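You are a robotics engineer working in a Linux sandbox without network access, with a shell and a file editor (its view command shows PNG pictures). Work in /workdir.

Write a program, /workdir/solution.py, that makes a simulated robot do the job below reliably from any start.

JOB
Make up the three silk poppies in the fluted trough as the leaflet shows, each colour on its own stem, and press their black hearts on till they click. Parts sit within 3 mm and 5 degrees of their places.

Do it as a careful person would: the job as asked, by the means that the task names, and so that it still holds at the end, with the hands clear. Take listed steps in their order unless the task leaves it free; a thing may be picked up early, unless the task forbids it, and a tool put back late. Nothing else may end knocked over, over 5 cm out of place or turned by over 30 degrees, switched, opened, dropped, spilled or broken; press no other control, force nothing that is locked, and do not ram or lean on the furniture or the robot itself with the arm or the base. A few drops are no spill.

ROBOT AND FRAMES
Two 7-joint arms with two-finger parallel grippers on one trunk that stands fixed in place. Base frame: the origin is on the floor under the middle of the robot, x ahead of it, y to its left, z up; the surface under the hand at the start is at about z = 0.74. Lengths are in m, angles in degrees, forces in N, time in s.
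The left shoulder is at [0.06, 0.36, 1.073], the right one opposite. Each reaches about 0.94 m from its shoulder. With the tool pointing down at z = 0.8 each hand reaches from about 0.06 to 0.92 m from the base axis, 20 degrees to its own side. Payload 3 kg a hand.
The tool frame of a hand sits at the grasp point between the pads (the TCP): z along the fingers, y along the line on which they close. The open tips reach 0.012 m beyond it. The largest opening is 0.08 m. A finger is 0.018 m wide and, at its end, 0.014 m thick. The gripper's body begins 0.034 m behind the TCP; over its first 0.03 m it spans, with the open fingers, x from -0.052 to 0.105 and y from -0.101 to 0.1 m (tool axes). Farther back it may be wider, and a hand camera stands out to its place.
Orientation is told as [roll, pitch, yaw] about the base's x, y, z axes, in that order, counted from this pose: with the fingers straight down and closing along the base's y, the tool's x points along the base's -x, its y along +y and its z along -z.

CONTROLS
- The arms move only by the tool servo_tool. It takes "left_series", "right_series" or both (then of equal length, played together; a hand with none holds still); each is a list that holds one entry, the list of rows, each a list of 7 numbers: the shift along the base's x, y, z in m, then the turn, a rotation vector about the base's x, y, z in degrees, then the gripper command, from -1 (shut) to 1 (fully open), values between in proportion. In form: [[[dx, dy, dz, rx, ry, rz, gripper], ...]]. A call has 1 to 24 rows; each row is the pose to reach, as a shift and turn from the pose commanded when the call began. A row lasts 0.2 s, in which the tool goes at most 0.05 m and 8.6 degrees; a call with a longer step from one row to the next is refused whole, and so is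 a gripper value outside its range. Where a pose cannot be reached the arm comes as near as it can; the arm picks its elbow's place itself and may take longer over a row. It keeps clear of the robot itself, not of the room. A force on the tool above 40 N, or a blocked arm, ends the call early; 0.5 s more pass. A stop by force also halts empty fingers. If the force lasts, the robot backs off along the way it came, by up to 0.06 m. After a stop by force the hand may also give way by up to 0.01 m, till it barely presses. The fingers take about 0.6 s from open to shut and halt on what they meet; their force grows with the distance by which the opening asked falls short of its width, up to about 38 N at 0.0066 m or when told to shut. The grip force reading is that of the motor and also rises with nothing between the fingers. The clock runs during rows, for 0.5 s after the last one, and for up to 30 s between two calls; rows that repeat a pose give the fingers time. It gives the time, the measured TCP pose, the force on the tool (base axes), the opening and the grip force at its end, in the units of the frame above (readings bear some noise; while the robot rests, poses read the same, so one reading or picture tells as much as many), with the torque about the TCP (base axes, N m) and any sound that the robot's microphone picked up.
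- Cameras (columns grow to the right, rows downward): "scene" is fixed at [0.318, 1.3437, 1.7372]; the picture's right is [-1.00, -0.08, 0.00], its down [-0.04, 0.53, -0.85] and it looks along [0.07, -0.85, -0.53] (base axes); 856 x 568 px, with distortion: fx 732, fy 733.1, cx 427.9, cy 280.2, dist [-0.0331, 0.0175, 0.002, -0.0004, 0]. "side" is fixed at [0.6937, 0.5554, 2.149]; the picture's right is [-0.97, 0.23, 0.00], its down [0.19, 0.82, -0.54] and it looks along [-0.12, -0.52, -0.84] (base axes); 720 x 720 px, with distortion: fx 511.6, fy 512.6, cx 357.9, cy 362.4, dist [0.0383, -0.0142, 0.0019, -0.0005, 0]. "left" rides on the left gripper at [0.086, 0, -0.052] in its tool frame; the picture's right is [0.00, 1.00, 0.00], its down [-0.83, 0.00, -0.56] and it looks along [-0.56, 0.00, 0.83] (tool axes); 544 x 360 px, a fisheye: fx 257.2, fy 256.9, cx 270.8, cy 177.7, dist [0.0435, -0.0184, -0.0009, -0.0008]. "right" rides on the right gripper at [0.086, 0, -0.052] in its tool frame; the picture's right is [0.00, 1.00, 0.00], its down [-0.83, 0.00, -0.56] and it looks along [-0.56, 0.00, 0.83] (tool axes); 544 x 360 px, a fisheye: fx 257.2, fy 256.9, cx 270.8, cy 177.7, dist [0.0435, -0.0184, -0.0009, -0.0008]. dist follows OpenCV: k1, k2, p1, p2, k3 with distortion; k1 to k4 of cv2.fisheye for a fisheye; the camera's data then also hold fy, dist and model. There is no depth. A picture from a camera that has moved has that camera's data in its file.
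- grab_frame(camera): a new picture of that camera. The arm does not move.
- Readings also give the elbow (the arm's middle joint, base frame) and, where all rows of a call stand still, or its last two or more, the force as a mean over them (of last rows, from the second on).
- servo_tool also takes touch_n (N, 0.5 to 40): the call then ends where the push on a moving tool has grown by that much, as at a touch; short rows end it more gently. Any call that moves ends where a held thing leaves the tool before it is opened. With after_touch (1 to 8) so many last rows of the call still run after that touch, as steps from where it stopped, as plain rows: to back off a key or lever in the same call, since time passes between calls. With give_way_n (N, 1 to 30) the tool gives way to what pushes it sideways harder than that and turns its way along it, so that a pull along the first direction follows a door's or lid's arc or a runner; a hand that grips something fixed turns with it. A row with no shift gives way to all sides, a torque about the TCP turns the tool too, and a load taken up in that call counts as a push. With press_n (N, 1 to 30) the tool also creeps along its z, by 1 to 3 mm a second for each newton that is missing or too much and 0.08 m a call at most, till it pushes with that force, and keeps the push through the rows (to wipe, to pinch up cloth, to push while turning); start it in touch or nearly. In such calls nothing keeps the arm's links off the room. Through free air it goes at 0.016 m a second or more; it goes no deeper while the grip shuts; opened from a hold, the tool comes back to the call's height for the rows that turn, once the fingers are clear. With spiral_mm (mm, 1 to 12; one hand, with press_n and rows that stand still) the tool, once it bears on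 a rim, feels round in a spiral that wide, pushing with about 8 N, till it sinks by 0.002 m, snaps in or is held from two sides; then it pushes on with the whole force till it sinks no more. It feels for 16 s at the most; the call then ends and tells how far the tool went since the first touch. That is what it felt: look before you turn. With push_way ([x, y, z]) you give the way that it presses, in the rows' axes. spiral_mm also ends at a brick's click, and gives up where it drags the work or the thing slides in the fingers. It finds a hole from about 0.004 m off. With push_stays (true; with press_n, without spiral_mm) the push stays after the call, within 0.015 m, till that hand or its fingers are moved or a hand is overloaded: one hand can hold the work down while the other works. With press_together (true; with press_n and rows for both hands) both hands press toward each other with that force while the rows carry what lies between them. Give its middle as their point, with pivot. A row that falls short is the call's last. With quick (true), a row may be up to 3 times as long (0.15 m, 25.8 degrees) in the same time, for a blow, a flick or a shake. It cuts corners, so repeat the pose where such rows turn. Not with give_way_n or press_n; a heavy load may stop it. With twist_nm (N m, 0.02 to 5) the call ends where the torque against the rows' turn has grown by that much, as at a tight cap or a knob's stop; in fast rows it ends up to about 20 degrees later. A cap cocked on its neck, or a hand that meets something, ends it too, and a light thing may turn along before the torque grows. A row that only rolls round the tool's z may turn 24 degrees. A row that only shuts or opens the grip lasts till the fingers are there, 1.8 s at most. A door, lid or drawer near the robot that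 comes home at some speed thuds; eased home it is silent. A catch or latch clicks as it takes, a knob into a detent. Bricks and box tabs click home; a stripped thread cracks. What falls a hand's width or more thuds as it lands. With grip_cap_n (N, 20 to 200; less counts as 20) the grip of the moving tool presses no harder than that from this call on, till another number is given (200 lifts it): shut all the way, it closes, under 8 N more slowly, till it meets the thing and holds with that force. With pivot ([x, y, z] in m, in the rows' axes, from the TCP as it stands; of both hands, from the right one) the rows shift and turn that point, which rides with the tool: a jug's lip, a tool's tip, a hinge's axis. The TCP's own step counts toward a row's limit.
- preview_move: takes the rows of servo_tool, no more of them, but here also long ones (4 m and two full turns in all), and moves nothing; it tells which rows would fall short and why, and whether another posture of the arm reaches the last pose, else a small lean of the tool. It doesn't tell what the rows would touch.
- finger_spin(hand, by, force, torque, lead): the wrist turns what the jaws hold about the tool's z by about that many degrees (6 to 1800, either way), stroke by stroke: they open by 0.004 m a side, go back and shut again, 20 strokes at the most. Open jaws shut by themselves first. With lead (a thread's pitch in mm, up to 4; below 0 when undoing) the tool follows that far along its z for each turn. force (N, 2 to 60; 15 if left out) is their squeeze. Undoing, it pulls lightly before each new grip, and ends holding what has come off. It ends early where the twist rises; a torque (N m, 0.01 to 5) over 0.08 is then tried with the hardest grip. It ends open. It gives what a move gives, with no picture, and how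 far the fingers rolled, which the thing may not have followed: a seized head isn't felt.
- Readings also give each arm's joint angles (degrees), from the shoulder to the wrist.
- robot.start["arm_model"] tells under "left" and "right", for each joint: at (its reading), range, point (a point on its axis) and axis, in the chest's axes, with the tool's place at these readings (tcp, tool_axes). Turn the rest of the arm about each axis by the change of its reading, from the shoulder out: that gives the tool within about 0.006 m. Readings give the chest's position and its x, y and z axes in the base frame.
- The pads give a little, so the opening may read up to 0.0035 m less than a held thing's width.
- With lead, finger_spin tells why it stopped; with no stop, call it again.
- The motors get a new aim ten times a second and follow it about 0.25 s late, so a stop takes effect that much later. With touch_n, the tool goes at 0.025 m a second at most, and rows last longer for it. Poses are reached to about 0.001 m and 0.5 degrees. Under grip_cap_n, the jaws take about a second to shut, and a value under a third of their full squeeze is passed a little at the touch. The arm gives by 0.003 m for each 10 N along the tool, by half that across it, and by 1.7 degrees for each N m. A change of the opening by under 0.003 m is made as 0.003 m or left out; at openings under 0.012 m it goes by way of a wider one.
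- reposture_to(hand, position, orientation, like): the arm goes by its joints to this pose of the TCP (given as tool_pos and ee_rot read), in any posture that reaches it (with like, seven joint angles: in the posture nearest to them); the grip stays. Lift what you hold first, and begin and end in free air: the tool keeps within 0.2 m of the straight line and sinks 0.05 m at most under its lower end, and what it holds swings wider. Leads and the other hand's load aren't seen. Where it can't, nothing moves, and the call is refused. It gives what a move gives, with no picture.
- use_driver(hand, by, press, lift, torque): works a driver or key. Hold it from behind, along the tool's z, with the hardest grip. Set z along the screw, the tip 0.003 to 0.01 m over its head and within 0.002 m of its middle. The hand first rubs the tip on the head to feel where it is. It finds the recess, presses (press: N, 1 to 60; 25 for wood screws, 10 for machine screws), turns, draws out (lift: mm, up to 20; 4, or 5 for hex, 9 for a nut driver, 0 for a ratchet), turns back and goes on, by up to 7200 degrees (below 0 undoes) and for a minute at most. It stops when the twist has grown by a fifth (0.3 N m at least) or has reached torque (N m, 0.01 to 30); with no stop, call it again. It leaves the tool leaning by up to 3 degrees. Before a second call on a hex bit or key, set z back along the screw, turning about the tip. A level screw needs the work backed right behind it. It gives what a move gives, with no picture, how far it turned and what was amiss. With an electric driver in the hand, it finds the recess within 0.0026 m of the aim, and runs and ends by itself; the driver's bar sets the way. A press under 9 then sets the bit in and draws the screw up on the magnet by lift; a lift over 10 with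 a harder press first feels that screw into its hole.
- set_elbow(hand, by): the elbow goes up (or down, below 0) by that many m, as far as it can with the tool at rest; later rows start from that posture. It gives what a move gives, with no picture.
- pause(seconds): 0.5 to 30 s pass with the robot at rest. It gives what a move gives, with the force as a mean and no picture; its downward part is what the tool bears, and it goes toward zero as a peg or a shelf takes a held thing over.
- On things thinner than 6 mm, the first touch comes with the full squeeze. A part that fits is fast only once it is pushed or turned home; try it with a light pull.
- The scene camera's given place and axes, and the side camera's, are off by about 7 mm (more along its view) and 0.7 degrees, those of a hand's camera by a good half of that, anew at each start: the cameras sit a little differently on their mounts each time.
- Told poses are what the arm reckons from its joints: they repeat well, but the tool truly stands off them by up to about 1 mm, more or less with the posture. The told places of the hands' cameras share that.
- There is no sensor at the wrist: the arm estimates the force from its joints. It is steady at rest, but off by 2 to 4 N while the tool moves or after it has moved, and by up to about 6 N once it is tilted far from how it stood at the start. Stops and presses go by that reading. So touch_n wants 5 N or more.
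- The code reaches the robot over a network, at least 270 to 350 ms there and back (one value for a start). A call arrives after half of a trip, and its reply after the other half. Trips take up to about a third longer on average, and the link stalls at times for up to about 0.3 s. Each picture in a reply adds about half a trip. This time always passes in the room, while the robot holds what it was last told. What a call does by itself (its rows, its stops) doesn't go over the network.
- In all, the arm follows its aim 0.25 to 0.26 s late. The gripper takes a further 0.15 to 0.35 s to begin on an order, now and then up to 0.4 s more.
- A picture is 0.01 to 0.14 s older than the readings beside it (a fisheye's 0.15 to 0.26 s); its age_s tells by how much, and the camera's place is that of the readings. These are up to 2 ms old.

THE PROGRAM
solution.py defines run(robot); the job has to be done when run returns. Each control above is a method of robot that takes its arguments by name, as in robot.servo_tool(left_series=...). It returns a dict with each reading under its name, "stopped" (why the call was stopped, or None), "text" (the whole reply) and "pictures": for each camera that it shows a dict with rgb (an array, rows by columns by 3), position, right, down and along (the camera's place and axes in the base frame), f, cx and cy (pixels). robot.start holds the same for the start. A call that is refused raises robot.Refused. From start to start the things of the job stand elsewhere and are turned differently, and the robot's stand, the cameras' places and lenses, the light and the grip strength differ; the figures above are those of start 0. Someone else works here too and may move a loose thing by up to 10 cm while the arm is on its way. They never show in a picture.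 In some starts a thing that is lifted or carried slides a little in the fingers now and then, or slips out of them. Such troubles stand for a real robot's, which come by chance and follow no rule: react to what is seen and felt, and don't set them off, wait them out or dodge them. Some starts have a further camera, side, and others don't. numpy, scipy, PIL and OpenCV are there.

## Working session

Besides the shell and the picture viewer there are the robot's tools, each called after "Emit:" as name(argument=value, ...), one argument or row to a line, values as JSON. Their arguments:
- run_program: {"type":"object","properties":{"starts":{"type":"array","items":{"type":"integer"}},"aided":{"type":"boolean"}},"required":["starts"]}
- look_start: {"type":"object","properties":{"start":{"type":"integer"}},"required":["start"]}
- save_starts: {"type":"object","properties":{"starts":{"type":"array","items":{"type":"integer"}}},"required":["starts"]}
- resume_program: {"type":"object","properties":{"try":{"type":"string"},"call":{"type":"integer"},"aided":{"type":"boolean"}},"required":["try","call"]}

Start 0 reads:
time: 0.0
left_tool_pos: [0.4936, 0.3059, 1.0054]
left_ee_rot: [0.0, 0.0, 0.0]
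left_ft_force: [0.0, 0.0, 0.0]
left_moment: [0.0, 0.0, 0.0]
left_finger_gap: 0.08
left_grip_force: 0.1
left_joint angles: [2.3, -14.1, 4.8, 144.6, 1.5, 49.4, 5.9]
left_elbow: [0.0629, 0.3529, 1.3999]
right_tool_pos: [0.5513, -0.2557, 1.0463]
right_ee_rot: [0.0, 0.0, 0.0]
right_ft_force: [0.0, 0.0, 0.0]
right_moment: [0.0, 0.0, 0.0]
right_finger_gap: 0.08
right_grip_force: 0.1
right_joint angles: [6.4, -6.2, 5.5, 129.6, 0.7, 56.6, 11.5]
right_elbow: [0.106, -0.3469, 1.3958]
chest position: [0.0001, -0.0, 1.0728]
chest axes: [[1.0, 0.0, 0.0], [0.0, 1.0, 0.0], [0.0, 0.0, 1.0]]
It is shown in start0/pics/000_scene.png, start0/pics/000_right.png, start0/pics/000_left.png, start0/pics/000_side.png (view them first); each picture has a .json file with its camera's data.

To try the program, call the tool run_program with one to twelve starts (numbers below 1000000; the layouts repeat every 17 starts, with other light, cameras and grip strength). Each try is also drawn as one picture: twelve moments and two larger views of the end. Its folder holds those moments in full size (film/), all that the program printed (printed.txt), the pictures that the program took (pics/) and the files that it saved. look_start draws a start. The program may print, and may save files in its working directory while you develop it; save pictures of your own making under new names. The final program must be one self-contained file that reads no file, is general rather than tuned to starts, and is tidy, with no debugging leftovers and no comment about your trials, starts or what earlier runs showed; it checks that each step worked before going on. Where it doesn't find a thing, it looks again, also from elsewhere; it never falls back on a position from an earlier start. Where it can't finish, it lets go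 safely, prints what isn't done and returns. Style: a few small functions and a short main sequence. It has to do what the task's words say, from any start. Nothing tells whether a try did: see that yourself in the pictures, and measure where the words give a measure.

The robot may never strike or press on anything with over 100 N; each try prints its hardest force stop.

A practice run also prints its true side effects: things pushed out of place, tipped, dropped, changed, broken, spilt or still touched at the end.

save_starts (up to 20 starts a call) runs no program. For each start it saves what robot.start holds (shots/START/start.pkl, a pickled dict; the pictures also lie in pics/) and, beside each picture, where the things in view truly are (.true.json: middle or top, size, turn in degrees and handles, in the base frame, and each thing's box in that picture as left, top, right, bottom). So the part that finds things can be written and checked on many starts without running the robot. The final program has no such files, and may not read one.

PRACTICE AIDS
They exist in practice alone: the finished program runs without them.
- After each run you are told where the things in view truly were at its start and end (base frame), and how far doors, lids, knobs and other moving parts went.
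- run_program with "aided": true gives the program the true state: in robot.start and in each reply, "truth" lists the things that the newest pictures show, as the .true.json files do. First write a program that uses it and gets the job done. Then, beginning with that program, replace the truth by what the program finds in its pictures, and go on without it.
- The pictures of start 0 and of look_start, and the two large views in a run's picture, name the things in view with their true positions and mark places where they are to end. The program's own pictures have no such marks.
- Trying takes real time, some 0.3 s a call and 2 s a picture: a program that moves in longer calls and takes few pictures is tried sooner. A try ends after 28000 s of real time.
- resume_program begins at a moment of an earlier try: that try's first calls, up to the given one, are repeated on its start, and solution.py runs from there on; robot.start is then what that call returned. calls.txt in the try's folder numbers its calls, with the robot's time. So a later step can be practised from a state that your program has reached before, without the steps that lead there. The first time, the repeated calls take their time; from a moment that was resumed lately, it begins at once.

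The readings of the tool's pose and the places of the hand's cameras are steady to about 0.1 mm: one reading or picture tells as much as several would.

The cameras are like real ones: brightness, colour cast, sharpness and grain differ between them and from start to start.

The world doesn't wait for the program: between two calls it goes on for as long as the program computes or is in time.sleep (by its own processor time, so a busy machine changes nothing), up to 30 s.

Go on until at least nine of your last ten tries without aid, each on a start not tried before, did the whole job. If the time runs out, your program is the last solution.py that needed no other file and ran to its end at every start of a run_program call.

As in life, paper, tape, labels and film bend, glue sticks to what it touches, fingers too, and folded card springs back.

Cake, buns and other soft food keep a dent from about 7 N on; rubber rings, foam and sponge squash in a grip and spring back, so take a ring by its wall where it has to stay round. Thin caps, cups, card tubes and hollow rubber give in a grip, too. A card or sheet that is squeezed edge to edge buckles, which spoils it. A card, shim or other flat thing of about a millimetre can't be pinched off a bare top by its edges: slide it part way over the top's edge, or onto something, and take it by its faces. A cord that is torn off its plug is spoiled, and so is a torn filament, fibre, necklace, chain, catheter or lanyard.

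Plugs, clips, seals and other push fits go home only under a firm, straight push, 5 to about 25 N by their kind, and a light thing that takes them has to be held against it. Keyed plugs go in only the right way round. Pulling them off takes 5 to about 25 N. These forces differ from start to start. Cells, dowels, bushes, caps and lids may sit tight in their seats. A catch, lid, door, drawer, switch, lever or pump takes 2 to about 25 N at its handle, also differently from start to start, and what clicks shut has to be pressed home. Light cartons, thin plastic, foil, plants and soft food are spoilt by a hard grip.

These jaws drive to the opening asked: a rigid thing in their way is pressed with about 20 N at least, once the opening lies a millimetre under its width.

```bash
cd /workdir; ls -laR . | head -50; cat start0/pics/*.json; nproc; free -g; python3 -c "import cv2, scipy, numpy, sys; print(cv2.__version__, scipy.__version__, numpy.__version__, sys.version)"; pip list 2>/dev/null
```

```text
.:
total 16
drwxr-xr-x  4 agent agent 4096 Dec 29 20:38 .
drwxr-xr-x 22 root  root  4096 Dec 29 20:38 ..
drwxr-xr-x  2 agent agent 4096 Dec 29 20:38 pics
drwxr-xr-x  3 agent agent 4096 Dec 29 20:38 start0

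./pics:
total 8
drwxr-xr-x 2 agent agent 4096 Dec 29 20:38 .
drwxr-xr-x 4 agent agent 4096 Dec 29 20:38 ..

./start0:
total 12
drwxr-xr-x 3 agent agent 4096 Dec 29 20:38 .
drwxr-xr-x 4 agent agent 4096 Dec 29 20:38 ..
drwxr-xr-x 2 agent agent 4096 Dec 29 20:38 pics

./start0/pics:
total 2028
drwxr-xr-x 2 agent agent   4096 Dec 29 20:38 .
drwxr-xr-x 3 agent agent   4096 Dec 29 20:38 ..
-rw-r--r-- 1 agent agent    272 Jan  1  1970 000_left.json
-rw-r--r-- 1 agent agent 278225 Jan  1  1970 000_left.png
-rw-r--r-- 1 agent agent    275 Jan  1  1970 000_right.json
-rw-r--r-- 1 agent agent 323302 Jan  1  1970 000_right.png
-rw-r--r-- 1 agent agent    276 Jan  1  1970 000_scene.json
-rw-r--r-- 1 agent agent 668388 Jan  1  1970 000_scene.png
-rw-r--r-- 1 agent agent    276 Jan  1  1970 000_side.json
-rw-r--r-- 1 agent agent 774965 Jan  1  1970 000_side.png
{"position": [0.4073, 0.306, 1.0574], "right": [-0.0017, 1.0, -0.001], "down": [0.8269, 0.0019, 0.5624], "along": [0.5624, 0.0002, -0.8269], "f": 257.2, "cx": 270.8, "cy": 177.7, "fy": 256.9, "dist": [0.0435, -0.0184, -0.0009, -0.0008], "model": "fisheye", "age_s": 0.188}{"position": [0.4641, -0.2549, 1.0982], "right": [-0.0016, 1.0, -0.0006], "down": [0.8272, 0.0016, 0.5619], "along": [0.5619, 0.0004, -0.8272], "f": 257.2, "cx": 270.8, "cy": 177.7, "fy": 256.9, "dist": [0.0435, -0.0184, -0.0009, -0.0008], "model": "fisheye", "age_s": 0.177}{"position": [0.318, 1.3437, 1.7372], "right": [-0.9971, -0.0767, 0.0], "down": [-0.0405, 0.5262, -0.8494], "along": [0.0651, -0.8469, -0.5278], "f": 732.0, "cx": 427.9, "cy": 280.2, "fy": 733.1, "dist": [-0.0331, 0.0175, 0.002, -0.0004, 0], "model": "radial", "age_s": 0.118}{"position": [0.6937, 0.5554, 2.149], "right": [-0.9741, 0.2263, 0.0], "down": [0.1911, 0.8227, -0.5354], "along": [-0.1212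, -0.5216, -0.8446], "f": 511.6, "cx": 357.9, "cy": 362.4, "fy": 512.6, "dist": [0.0383, -0.0142, 0.0019, -0.0005, 0], "model": "radial", "age_s": 0.103}2
               total        used        free      shared  buff/cache   available
Mem:               3           0           3           0           0           3
Swap:              0           0           0
4.12.0 1.16.1 2.3.5 3.13.15 (main, Aug  5 2026, 12:25:43) [GCC 15.3.0]
```

View /workdir/start0/pics/000_scene.png

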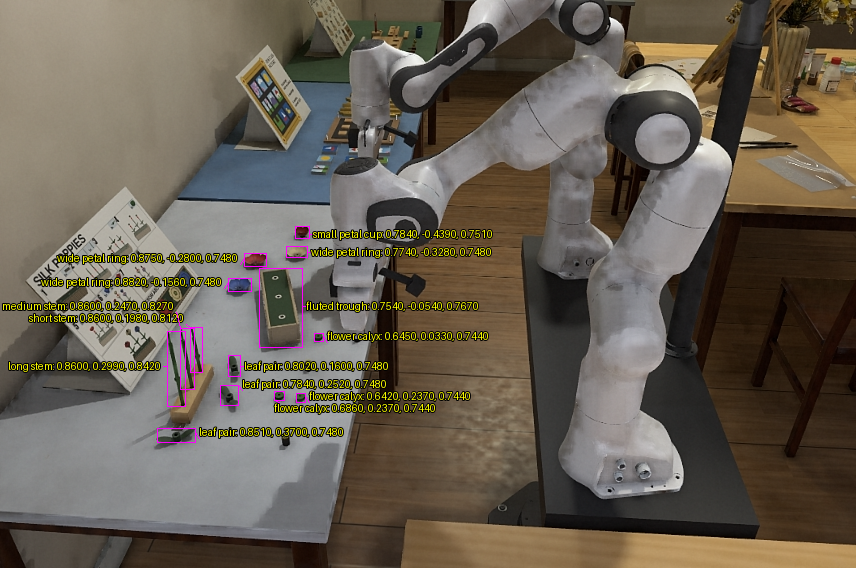

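View /workdir/start0/pics/000_side.png

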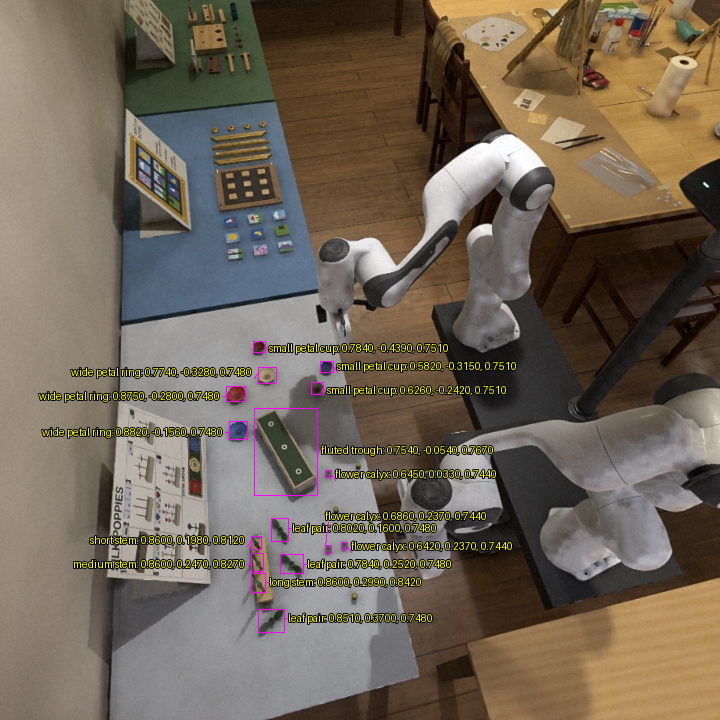

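View /workdir/start0/pics/000_left.png

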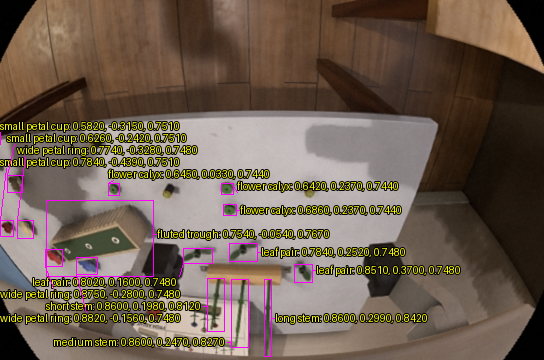

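View /workdir/start0/pics/000_right.png

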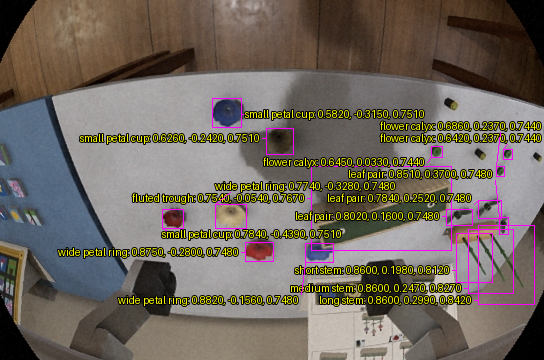

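Emit:
save_starts(
  starts=[0,1,2,3,4,5,6,7,8,9,10,11,12,13,14,15,16],
)

```text
shots/0: start.pkl, pics/000_scene.true.json, pics/000_right.true.json, pics/000_left.true.json, pics/000_side.true.json
shots/1: start.pkl, pics/000_scene.true.json, pics/000_right.true.json, pics/000_left.true.json, pics/000_side.true.json
shots/2: start.pkl, pics/000_scene.true.json, pics/000_right.true.json, pics/000_left.true.json, pics/000_side.true.json
shots/3: start.pkl, pics/000_scene.true.json, pics/000_right.true.json, pics/000_left.true.json, pics/000_side.true.json
shots/4: start.pkl, pics/000_scene.true.json, pics/000_right.true.json, pics/000_left.true.json, pics/000_side.true.json
shots/5: start.pkl, pics/000_scene.true.json, pics/000_right.true.json, pics/000_left.true.json, pics/000_side.true.json
shots/6: start.pkl, pics/000_scene.true.json, pics/000_right.true.json, pics/000_left.true.json, pics/000_side.true.json
shots/7: start.pkl, pics/000_scene.true.json, pics/000_right.true.json, pics/000_left.true.json, pics/000_side.true.json
shots/8: start.pkl, pics/000_scene.true.json, pics/000_right.true.json, pics/000_left.true.json, pics/000_side.true.json
shots/9: start.pkl, pics/000_scene.true.json, pics/000_right.true.json, pics/000_left.true.json, pics/000_side.true.json
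shots/10: start.pkl, pics/000_scene.true.json, pics/000_right.true.json, pics/000_left.true.json, pics/000_side.true.json
shots/11: start.pkl, pics/000_scene.true.json, pics/000_right.true.json, pics/000_left.true.json, pics/000_side.true.json
shots/12: start.pkl, pics/000_scene.true.json, pics/000_right.true.json, pics/000_left.true.json, pics/000_side.true.json
shots/13: start.pkl, pics/000_scene.true.json, pics/000_right.true.json, pics/000_left.true.json, pics/000_side.true.json
shots/14: start.pkl, pics/000_scene.true.json, pics/000_right.true.json, pics/000_left.true.json, pics/000_side.true.json
shots/15: start.pkl, pics/000_scene.true.json, pics/000_right.true.json, pics/000_left.true.json, pics/000_side.true.json
shots/16: start.pkl, pics/000_scene.true.json, pics/000_right.true.json, pics/000_left.true.json, pics/000_side.true.json
```

```bash
cd /workdir; ls -R shots/0; for c in scene right left side; do echo $c; cat shots/0/pics/000_$c.true.json; echo; done; python3 -c "
import pickle
s=pickle.load(open('shots/0/start.pkl','rb'))
for k,v in s.items():
    if k=='pictures':
        for c,p in v.items(): print(c,{a:(b if a!='rgb' else b.shape) for a,b in p.items()})
    else: print(k,':',v)
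"
```

```text
shots/0:
pics
start.pkl

shots/0/pics:
000_left.json
000_left.png
000_left.true.json
000_right.json
000_right.png
000_right.true.json
000_scene.json
000_scene.png
000_scene.true.json
000_side.json
000_side.png
000_side.true.json
scene
{"time_s": 0.0, "things": [{"name": "fluted trough", "centre": [0.754, -0.054, 0.767], "size": [0.248, 0.068, 0.054], "yaw": -71.0, "tilt": 0, "foot_top_z": [0.74, 0.794], "box": [259, 268, 302, 347]}, {"name": "short stem", "centre": [0.86, 0.198, 0.812], "size": [0.012, 0.012, 0.136], "yaw": -90.0, "tilt": 0, "foot_top_z": [0.744, 0.88], "box": [190, 327, 202, 372]}, {"name": "leaf pair", "centre": [0.802, 0.16, 0.748], "size": [0.073, 0.015, 0.017], "yaw": -65.0, "tilt": 0, "foot_top_z": [0.74, 0.757], "box": [228, 355, 240, 376]}, {"name": "flower calyx", "centre": [0.645, 0.033, 0.744], "size": [0.019, 0.019, 0.009], "yaw": -36.0, "tilt": 0, "foot_top_z": [0.74, 0.749], "box": [314, 333, 323, 341]}, {"name": "wide petal ring", "centre": [0.875, -0.28, 0.748], "size": [0.057, 0.054, 0.016], "yaw": -72.0, "tilt": 0, "foot_top_z": [0.74, 0.756], "box": [244, 253, 266, 266]}, {"name": "small petal cup", "centre": [0.784, -0.439, 0.751], "size": [0.04, 0.038, 0.022], "yaw": -49.0, "tilt": 0, "foot_top_z": [0.74, 0.762], "box": [295, 226, 309, 238]}, {"name": "long stem", "centre": [0.86, 0.299, 0.842], "size": [0.012, 0.012, 0.196], "yaw": -90.0, "tilt": 2, "foot_top_z": [0.744, 0.94], "box": [167, 331, 185, 406]}, {"name": "leaf pair", "centre": [0.784, 0.252, 0.748], "size": [0.073, 0.015, 0.017], "yaw": -49.0, "tilt": 0, "foot_top_z": [0.74, 0.757], "box": [220, 385, 238, 405]}, {"name": "flower calyx", "centre": [0.642, 0.237, 0.744], "size": [0.019, 0.019, 0.009], "yaw": -45.0, "tilt": 0, "foot_top_z": [0.74, 0.749], "box":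 [296, 393, 305, 402]}, {"name": "wide petal ring", "centre": [0.774, -0.328, 0.748], "size": [0.057, 0.054, 0.016], "yaw": -58.0, "tilt": 0, "foot_top_z": [0.74, 0.756], "box": [286, 246, 307, 257]}, {"name": "small petal cup", "centre": [0.626, -0.242, 0.751], "size": [0.04, 0.038, 0.022], "yaw": -56.0, "tilt": 0, "foot_top_z": [0.74, 0.762]}, {"name": "medium stem", "centre": [0.86, 0.247, 0.827], "size": [0.012, 0.012, 0.166], "yaw": -90.0, "tilt": 2, "foot_top_z": [0.744, 0.91], "box": [180, 328, 194, 389]}, {"name": "leaf pair", "centre": [0.851, 0.37, 0.748], "size": [0.073, 0.015, 0.017], "yaw": 28.0, "tilt": 0, "foot_top_z": [0.74, 0.757], "box": [157, 428, 195, 442]}, {"name": "flower calyx", "centre": [0.686, 0.237, 0.744], "size": [0.019, 0.019, 0.009], "yaw": -30.0, "tilt": 0, "foot_top_z": [0.74, 0.749], "box": [274, 391, 284, 400]}, {"name": "wide petal ring", "centre": [0.882, -0.156, 0.748], "size": [0.057, 0.054, 0.016], "yaw": -39.0, "tilt": 0, "foot_top_z": [0.74, 0.756], "box": [228, 278, 251, 291]}, {"name": "small petal cup", "centre": [0.582, -0.315, 0.751], "size": [0.04, 0.038, 0.022], "yaw": -9.0, "tilt": 0, "foot_top_z": [0.74, 0.762]}]}
right
{"time_s": 0.0, "things": [{"name": "fluted trough", "centre": [0.754, -0.054, 0.767], "size": [0.248, 0.068, 0.054], "yaw": -71.0, "tilt": 0, "foot_top_z": [0.74, 0.794], "box": [311, 166, 451, 250]}, {"name": "short stem", "centre": [0.86, 0.198, 0.812], "size": [0.012, 0.012, 0.136], "yaw": -90.0, "tilt": 0, "foot_top_z": [0.744, 0.88], "box": [456, 233, 492, 282]}, {"name": "leaf pair", "centre": [0.802, 0.16, 0.748], "size": [0.073, 0.015, 0.017], "yaw": -65.0, "tilt": 0, "foot_top_z": [0.74, 0.757], "box": [446, 209, 472, 225]}, {"name": "flower calyx", "centre": [0.645, 0.033, 0.744], "size": [0.019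, 0.019, 0.009], "yaw": -36.0, "tilt": 0, "foot_top_z": [0.74, 0.749], "box": [431, 146, 442, 157]}, {"name": "wide petal ring", "centre": [0.875, -0.28, 0.748], "size": [0.057, 0.054, 0.016], "yaw": -72.0, "tilt": 0, "foot_top_z": [0.74, 0.756], "box": [245, 242, 273, 261]}, {"name": "small petal cup", "centre": [0.784, -0.439, 0.751], "size": [0.04, 0.038, 0.022], "yaw": -49.0, "tilt": 0, "foot_top_z": [0.74, 0.762], "box": [162, 209, 183, 228]}, {"name": "long stem", "centre": [0.86, 0.299, 0.842], "size": [0.012, 0.012, 0.196], "yaw": -90.0, "tilt": 2, "foot_top_z": [0.744, 0.94], "box": [478, 225, 534, 304]}, {"name": "leaf pair", "centre": [0.784, 0.252, 0.748], "size": [0.073, 0.015, 0.017], "yaw": -49.0, "tilt": 0, "foot_top_z": [0.74, 0.757], "box": [478, 200, 501, 218]}, {"name": "flower calyx", "centre": [0.642, 0.237, 0.744], "size": [0.019, 0.019, 0.009], "yaw": -45.0, "tilt": 0, "foot_top_z": [0.74, 0.749], "box": [503, 149, 512, 159]}, {"name": "wide petal ring", "centre": [0.774, -0.328, 0.748], "size": [0.057, 0.054, 0.016], "yaw": -58.0, "tilt": 0, "foot_top_z": [0.74, 0.756], "box": [215, 204, 246, 228]}, {"name": "small petal cup", "centre": [0.626, -0.242, 0.751], "size": [0.04, 0.038, 0.022], "yaw": -56.0, "tilt": 0, "foot_top_z": [0.74, 0.762], "box": [266, 128, 293, 154]}, {"name": "medium stem", "centre": [0.86, 0.247, 0.827], "size": [0.012, 0.012, 0.166], "yaw": -90.0, "tilt": 2, "foot_top_z": [0.744, 0.91], "box": [468, 229, 513, 293]}, {"name": "leaf pair", "centre": [0.851, 0.37, 0.748], "size": [0.073, 0.015, 0.017], "yaw": 28.0, "tilt": 0, "foot_top_z": [0.74, 0.757], "box": [499, 217, 508, 234]}, {"name": "flower calyx", "centre": [0.686, 0.237, 0.744], "size": [0.019, 0.019, 0.009], "yaw": -30.0, "tilt": 0, "foot_top_z": [0.74, 0.749], "box":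 [496, 166, 504, 176]}, {"name": "wide petal ring", "centre": [0.882, -0.156, 0.748], "size": [0.057, 0.054, 0.016], "yaw": -39.0, "tilt": 0, "foot_top_z": [0.74, 0.756], "box": [305, 243, 333, 262]}, {"name": "small petal cup", "centre": [0.582, -0.315, 0.751], "size": [0.04, 0.038, 0.022], "yaw": -9.0, "tilt": 0, "foot_top_z": [0.74, 0.762], "box": [212, 98, 241, 127]}]}
left
{"time_s": 0.0, "things": [{"name": "fluted trough", "centre": [0.754, -0.054, 0.767], "size": [0.248, 0.068, 0.054], "yaw": -71.0, "tilt": 0, "foot_top_z": [0.74, 0.794], "box": [46, 200, 153, 276]}, {"name": "short stem", "centre": [0.86, 0.198, 0.812], "size": [0.012, 0.012, 0.136], "yaw": -90.0, "tilt": 0, "foot_top_z": [0.744, 0.88], "box": [207, 278, 224, 331]}, {"name": "leaf pair", "centre": [0.802, 0.16, 0.748], "size": [0.073, 0.015, 0.017], "yaw": -65.0, "tilt": 0, "foot_top_z": [0.74, 0.757], "box": [183, 248, 212, 263]}, {"name": "flower calyx", "centre": [0.645, 0.033, 0.744], "size": [0.019, 0.019, 0.009], "yaw": -36.0, "tilt": 0, "foot_top_z": [0.74, 0.749], "box": [108, 183, 119, 195]}, {"name": "wide petal ring", "centre": [0.875, -0.28, 0.748], "size": [0.057, 0.054, 0.016], "yaw": -72.0, "tilt": 0, "foot_top_z": [0.74, 0.756], "box": [45, 249, 62, 266]}, {"name": "small petal cup", "centre": [0.784, -0.439, 0.751], "size": [0.04, 0.038, 0.022], "yaw": -49.0, "tilt": 0, "foot_top_z": [0.74, 0.762], "box": [0, 220, 13, 236]}, {"name": "long stem", "centre": [0.86, 0.299, 0.842], "size": [0.012, 0.012, 0.196], "yaw": -90.0, "tilt": 2, "foot_top_z": [0.744, 0.94], "box": [264, 279, 271, 356]}, {"name": "leaf pair", "centre": [0.784, 0.252, 0.748], "size": [0.073, 0.015, 0.017], "yaw": -49.0, "tilt": 0, "foot_top_z": [0.74, 0.757], "box": [229, 243, 257, 261]}, {"name": "flower calyx",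 "centre": [0.642, 0.237, 0.744], "size": [0.019, 0.019, 0.009], "yaw": -45.0, "tilt": 0, "foot_top_z": [0.74, 0.749], "box": [221, 183, 233, 194]}, {"name": "wide petal ring", "centre": [0.774, -0.328, 0.748], "size": [0.057, 0.054, 0.016], "yaw": -58.0, "tilt": 0, "foot_top_z": [0.74, 0.756], "box": [17, 220, 33, 238]}, {"name": "small petal cup", "centre": [0.626, -0.242, 0.751], "size": [0.04, 0.038, 0.022], "yaw": -56.0, "tilt": 0, "foot_top_z": [0.74, 0.762], "box": [7, 175, 22, 192]}, {"name": "medium stem", "centre": [0.86, 0.247, 0.827], "size": [0.012, 0.012, 0.166], "yaw": -90.0, "tilt": 2, "foot_top_z": [0.744, 0.91], "box": [231, 279, 248, 347]}, {"name": "leaf pair", "centre": [0.851, 0.37, 0.748], "size": [0.073, 0.015, 0.017], "yaw": 28.0, "tilt": 0, "foot_top_z": [0.74, 0.757], "box": [294, 264, 312, 282]}, {"name": "flower calyx", "centre": [0.686, 0.237, 0.744], "size": [0.019, 0.019, 0.009], "yaw": -30.0, "tilt": 0, "foot_top_z": [0.74, 0.749], "box": [223, 204, 236, 215]}, {"name": "wide petal ring", "centre": [0.882, -0.156, 0.748], "size": [0.057, 0.054, 0.016], "yaw": -39.0, "tilt": 0, "foot_top_z": [0.74, 0.756], "box": [76, 257, 97, 274]}, {"name": "small petal cup", "centre": [0.582, -0.315, 0.751], "size": [0.04, 0.038, 0.022], "yaw": -9.0, "tilt": 0, "foot_top_z": [0.74, 0.762], "box": [-14, 158, -1, 175]}]}
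side
{"time_s": 0.0, "things": [{"name": "fluted trough", "centre": [0.754, -0.054, 0.767], "size": [0.248, 0.068, 0.054], "yaw": -71.0, "tilt": 0, "foot_top_z": [0.74, 0.794], "box": [254, 408, 317, 495]}, {"name": "short stem", "centre": [0.86, 0.198, 0.812], "size": [0.012, 0.012, 0.136], "yaw": -90.0, "tilt": 0, "foot_top_z": [0.744, 0.88], "box": [251, 536, 261, 549]}, {"name": "leaf pair", "centre": [0.802, 0.16, 0.748], "size": [0.073, 0.015, 0.017], "yaw": -65.0, "tilt": 0, "foot_top_z": [0.74, 0.757], "box": [271, 518, 288, 541]}, {"name": "flower calyx", "centre": [0.645, 0.033, 0.744], "size": [0.019, 0.019, 0.009], "yaw": -36.0, "tilt": 0, "foot_top_z": [0.74, 0.749], "box": [325, 470, 331, 477]}, {"name": "wide petal ring", "centre": [0.875, -0.28, 0.748], "size": [0.057, 0.054, 0.016], "yaw": -72.0, "tilt": 0, "foot_top_z": [0.74, 0.756], "box": [226, 386, 245, 401]}, {"name": "small petal cup", "centre": [0.784, -0.439, 0.751], "size": [0.04, 0.038, 0.022], "yaw": -49.0, "tilt": 0, "foot_top_z": [0.74, 0.762], "box": [253, 341, 265, 352]}, {"name": "long stem", "centre": [0.86, 0.299, 0.842], "size": [0.012, 0.012, 0.196], "yaw": -90.0, "tilt": 2, "foot_top_z": [0.744, 0.94], "box": [251, 573, 265, 592]}, {"name": "leaf pair", "centre": [0.784, 0.252, 0.748], "size": [0.073, 0.015, 0.017], "yaw": -49.0, "tilt": 0, "foot_top_z": [0.74, 0.757], "box": [280, 554, 303, 573]}, {"name": "flower calyx", "centre": [0.642, 0.237, 0.744], "size": [0.019, 0.019, 0.009], "yaw": -45.0, "tilt": 0, "foot_top_z": [0.74, 0.749], "box": [341, 542, 347, 549]}, {"name": "wide petal ring", "centre": [0.774, -0.328, 0.748], "size": [0.057, 0.054, 0.016], "yaw": -58.0, "tilt": 0, "foot_top_z": [0.74, 0.756], "box": [258, 367, 276, 383]}, {"name": "small petal cup", "centre": [0.626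, -0.242, 0.751], "size": [0.04, 0.038, 0.022], "yaw": -56.0, "tilt": 0, "foot_top_z": [0.74, 0.762], "box": [311, 382, 323, 394]}, {"name": "medium stem", "centre": [0.86, 0.247, 0.827], "size": [0.012, 0.012, 0.166], "yaw": -90.0, "tilt": 2, "foot_top_z": [0.744, 0.91], "box": [251, 553, 263, 571]}, {"name": "leaf pair", "centre": [0.851, 0.37, 0.748], "size": [0.073, 0.015, 0.017], "yaw": 28.0, "tilt": 0, "foot_top_z": [0.74, 0.757], "box": [258, 609, 284, 632]}, {"name": "flower calyx", "centre": [0.686, 0.237, 0.744], "size": [0.019, 0.019, 0.009], "yaw": -30.0, "tilt": 0, "foot_top_z": [0.74, 0.749], "box": [325, 545, 331, 553]}, {"name": "wide petal ring", "centre": [0.882, -0.156, 0.748], "size": [0.057, 0.054, 0.016], "yaw": -39.0, "tilt": 0, "foot_top_z": [0.74, 0.756], "box": [229, 421, 247, 439]}, {"name": "small petal cup", "centre": [0.582, -0.315, 0.751], "size": [0.04, 0.038, 0.022], "yaw": -9.0, "tilt": 0, "foot_top_z": [0.74, 0.762], "box": [320, 361, 333, 372]}]}
stopped : None
text : time: 0.0
left_tool_pos: [0.4936, 0.3059, 1.0054]
left_ee_rot: [0.0, 0.0, 0.0]
left_ft_force: [0.0, 0.0, 0.0]
left_moment: [0.0, 0.0, 0.0]
left_finger_gap: 0.08
left_grip_force: 0.1
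left_joint angles: [2.3, -14.1, 4.8, 144.6, 1.5, 49.4, 5.9]
left_elbow: [0.0629, 0.3529, 1.3999]
right_tool_pos: [0.5513, -0.2557, 1.0463]
right_ee_rot: [0.0, 0.0, 0.0]
right_ft_force: [0.0, 0.0, 0.0]
right_moment: [0.0, 0.0, 0.0]
right_finger_gap: 0.08
right_grip_force: 0.1
right_joint angles: [6.4, -6.2, 5.5, 129.6, 0.7, 56.6, 11.5]
right_elbow: [0.106, -0.3469, 1.3958]
chest position: [0.0001, -0.0, 1.0728]
chest axes: [[1.0, 0.0, 0.0], [0.0, 1.0, 0.0], [0.0, 0.0, 1.0]]
time : 0.0
left_tool_pos : [0.4936, 0.3059, 1.0054]
left_ee_rot : [0.0, 0.0, 0.0]
left_ft_force : [0.0, 0.0, 0.0]
left_moment : [0.0, 0.0, 0.0]
left_finger_gap : 0.08
left_grip_force : 0.1
left_joint angles : [2.3, -14.1, 4.8, 144.6, 1.5, 49.4, 5.9]
left_elbow : [0.0629, 0.3529, 1.3999]
right_tool_pos : [0.5513, -0.2557, 1.0463]
right_ee_rot : [0.0, 0.0, 0.0]
right_ft_force : [0.0, 0.0, 0.0]
right_moment : [0.0, 0.0, 0.0]
right_finger_gap : 0.08
right_grip_force : 0.1
right_joint angles : [6.4, -6.2, 5.5, 129.6, 0.7, 56.6, 11.5]
right_elbow : [0.106, -0.3469, 1.3958]
chest position : [0.0001, -0.0, 1.0728]
chest axes : [[1.0, 0.0, 0.0], [0.0, 1.0, 0.0], [0.0, 0.0, 1.0]]
scene {'position': array([0.318 , 1.3437, 1.7372]), 'right': array([-0.9971, -0.0767,  0.    ]), 'down': array([-0.0405,  0.5262, -0.8494]), 'along': array([ 0.0651, -0.8469, -0.5278]), 'f': 732.0, 'cx': 427.9, 'cy': 280.2, 'fy': 733.1, 'dist': array([-0.0331,  0.0175,  0.002 , -0.0004,  0.    ]), 'model': 'radial', 'age_s': 0.118, 'rgb': (568, 856, 3)}
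right {'position': array([ 0.4641, -0.2549,  1.0982]), 'right': array([-1.6e-03,  1.0e+00, -6.0e-04]), 'down': array([0.8272, 0.0016, 0.5619]), 'along': array([ 5.619e-01,  4.000e-04, -8.272e-01]), 'f': 257.2, 'cx': 270.8, 'cy': 177.7, 'fy': 256.9, 'dist': array([ 0.0435, -0.0184, -0.0009, -0.0008]), 'model': 'fisheye', 'age_s': 0.177, 'rgb': (360, 544, 3)}
left {'position': array([0.4073, 0.306 , 1.0574]), 'right': array([-0.0017,  1.    , -0.001 ]), 'down': array([0.8269, 0.0019, 0.5624]), 'along': array([ 5.624e-01,  2.000e-04, -8.269e-01]), 'f': 257.2, 'cx': 270.8, 'cy': 177.7, 'fy': 256.9, 'dist': array([ 0.0435, -0.0184, -0.0009, -0.0008]), 'model': 'fisheye', 'age_s': 0.188, 'rgb': (360, 544, 3)}
side {'position': array([0.6937, 0.5554, 2.149 ]), 'right': array([-0.9741,  0.2263,  0.    ]), 'down': array([ 0.1911,  0.8227, -0.5354]), 'along': array([-0.1212, -0.5216, -0.8446]), 'f': 511.6, 'cx': 357.9, 'cy': 362.4, 'fy': 512.6, 'dist': array([ 0.0383, -0.0142,  0.0019, -0.0005,  0.    ]), 'model': 'radial', 'age_s': 0.103, 'rgb': (720, 720, 3)}
arm_model : {'left': {'at': [2.26, -14.05, 4.82, 144.61, 1.54, 49.38, 5.9], 'range': [[-164.0, 164.0], [-99.0, 99.0], [-164.0, 164.0], [6.0, 174.0], [-164.0, 164.0], [-33.0, 179.0], [-209.0, 119.0]], 'point': [[0.06, 0.36, 0.0], [0.06, 0.36, 0.0], [-0.0167, 0.363, 0.3065], [0.0628, 0.353, 0.3265], [0.4059, 0.3151, 0.1393], [0.4059, 0.3151, 0.1393], [0.4935, 0.306, 0.0323]], 'axis': [[0.0, 0.0, -1.0], [0.0394, 0.9992, 0.0], [0.2426, -0.0096, -0.9701], [0.1206, 0.9925, 0.0204], [-0.7553, 0.0784, 0.6507], [0.1033, 0.9947, 0.0], [-0.0004, 0.0001, 1.0]], 'slides': [False, False, False, False, False, False, False], 'tcp': [0.4935, 0.306, -0.0677], 'tool_axes': [[-1.0, 0.0005, -0.0004], [0.0005, 1.0, -0.0001], [0.0004, -0.0001, -1.0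]]}, 'right': {'at': [6.36, -6.17, 5.52, 129.57, 0.75, 56.58, 11.47], 'range': [[-164.0, 164.0], [-99.0, 99.0], [-164.0, 164.0], [6.0, 174.0], [-164.0, 164.0], [-33.0, 179.0], [-209.0, 119.0]], 'point': [[0.06, -0.36, 0.0], [0.06, -0.36, 0.0], [0.0262, -0.3638, 0.3142], [0.1065, -0.3468, 0.323], [0.4649, -0.2732, 0.1803], [0.4649, -0.2732, 0.1803], [0.5512, -0.2557, 0.0733]], 'axis': [[0.0, 0.0, 1.0], [-0.1108, 0.9938, 0.0], [-0.1068, -0.0119, 0.9942], [-0.2053, 0.9787, -0.0103], [0.818, 0.1657, -0.5509], [-0.1982, 0.9802, 0.0006], [-0.0003, 0.0005, -1.0]], 'slides': [False, False, False, False, False, False, False], 'tcp': [0.5511, -0.2556, -0.0267], 'tool_axes': [[-1.0, 0.0006, 0.0003], [0.0006, 1.0, 0.0005], [-0.0003, 0.0005, -1.0]]}}
```

```bash
cd /workdir; mkdir -p v; cat > mont.py <<'E'
import sys, cv2, numpy as np
# usage: mont.py out cols scale files...
out=sys.argv[1]; cols=int(sys.argv[2]); sc=float(sys.argv[3]); fs=sys.argv[4:]
ims=[]
for f in fs:
    crop=None
    if '@' in f:
        f,c=f.split('@'); crop=list(map(int,c.split(',')))
    im=cv2.imread(f)
    if crop: im=im[crop[1]:crop[3],crop[0]:crop[2]]
    im=cv2.resize(im,None,fx=sc,fy=sc,interpolation=cv2.INTER_CUBIC if sc>1 else cv2.INTER_AREA)
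    cv2.putText(im,f[-28:],(3,12),cv2.FONT_HERSHEY_SIMPLEX,0.4,(0,255,255),1)
    ims.append(im)
h=max(i.shape[0] for i in ims); w=max(i.shape[1] for i in ims)
rows=(len(ims)+cols-1)//cols
M=np.zeros((rows*h,cols*w,3),np.uint8)
for k,i in enumerate(ims):
    M[k//cols*h:k//cols*h+i.shape[0],k%cols*w:k%cols*w+i.shape[1]]=i
cv2.imwrite(out,M)
E
python3 mont.py v/a.png 1 3.5 shots/0/pics/000_scene.png@0,170,400,470
python3 mont.py v/b.png 3 1 shots/{1,2,3,4,5,6,7,8,9}/pics/000_scene.png@0,120,560,520

```

```text
(no output)
```

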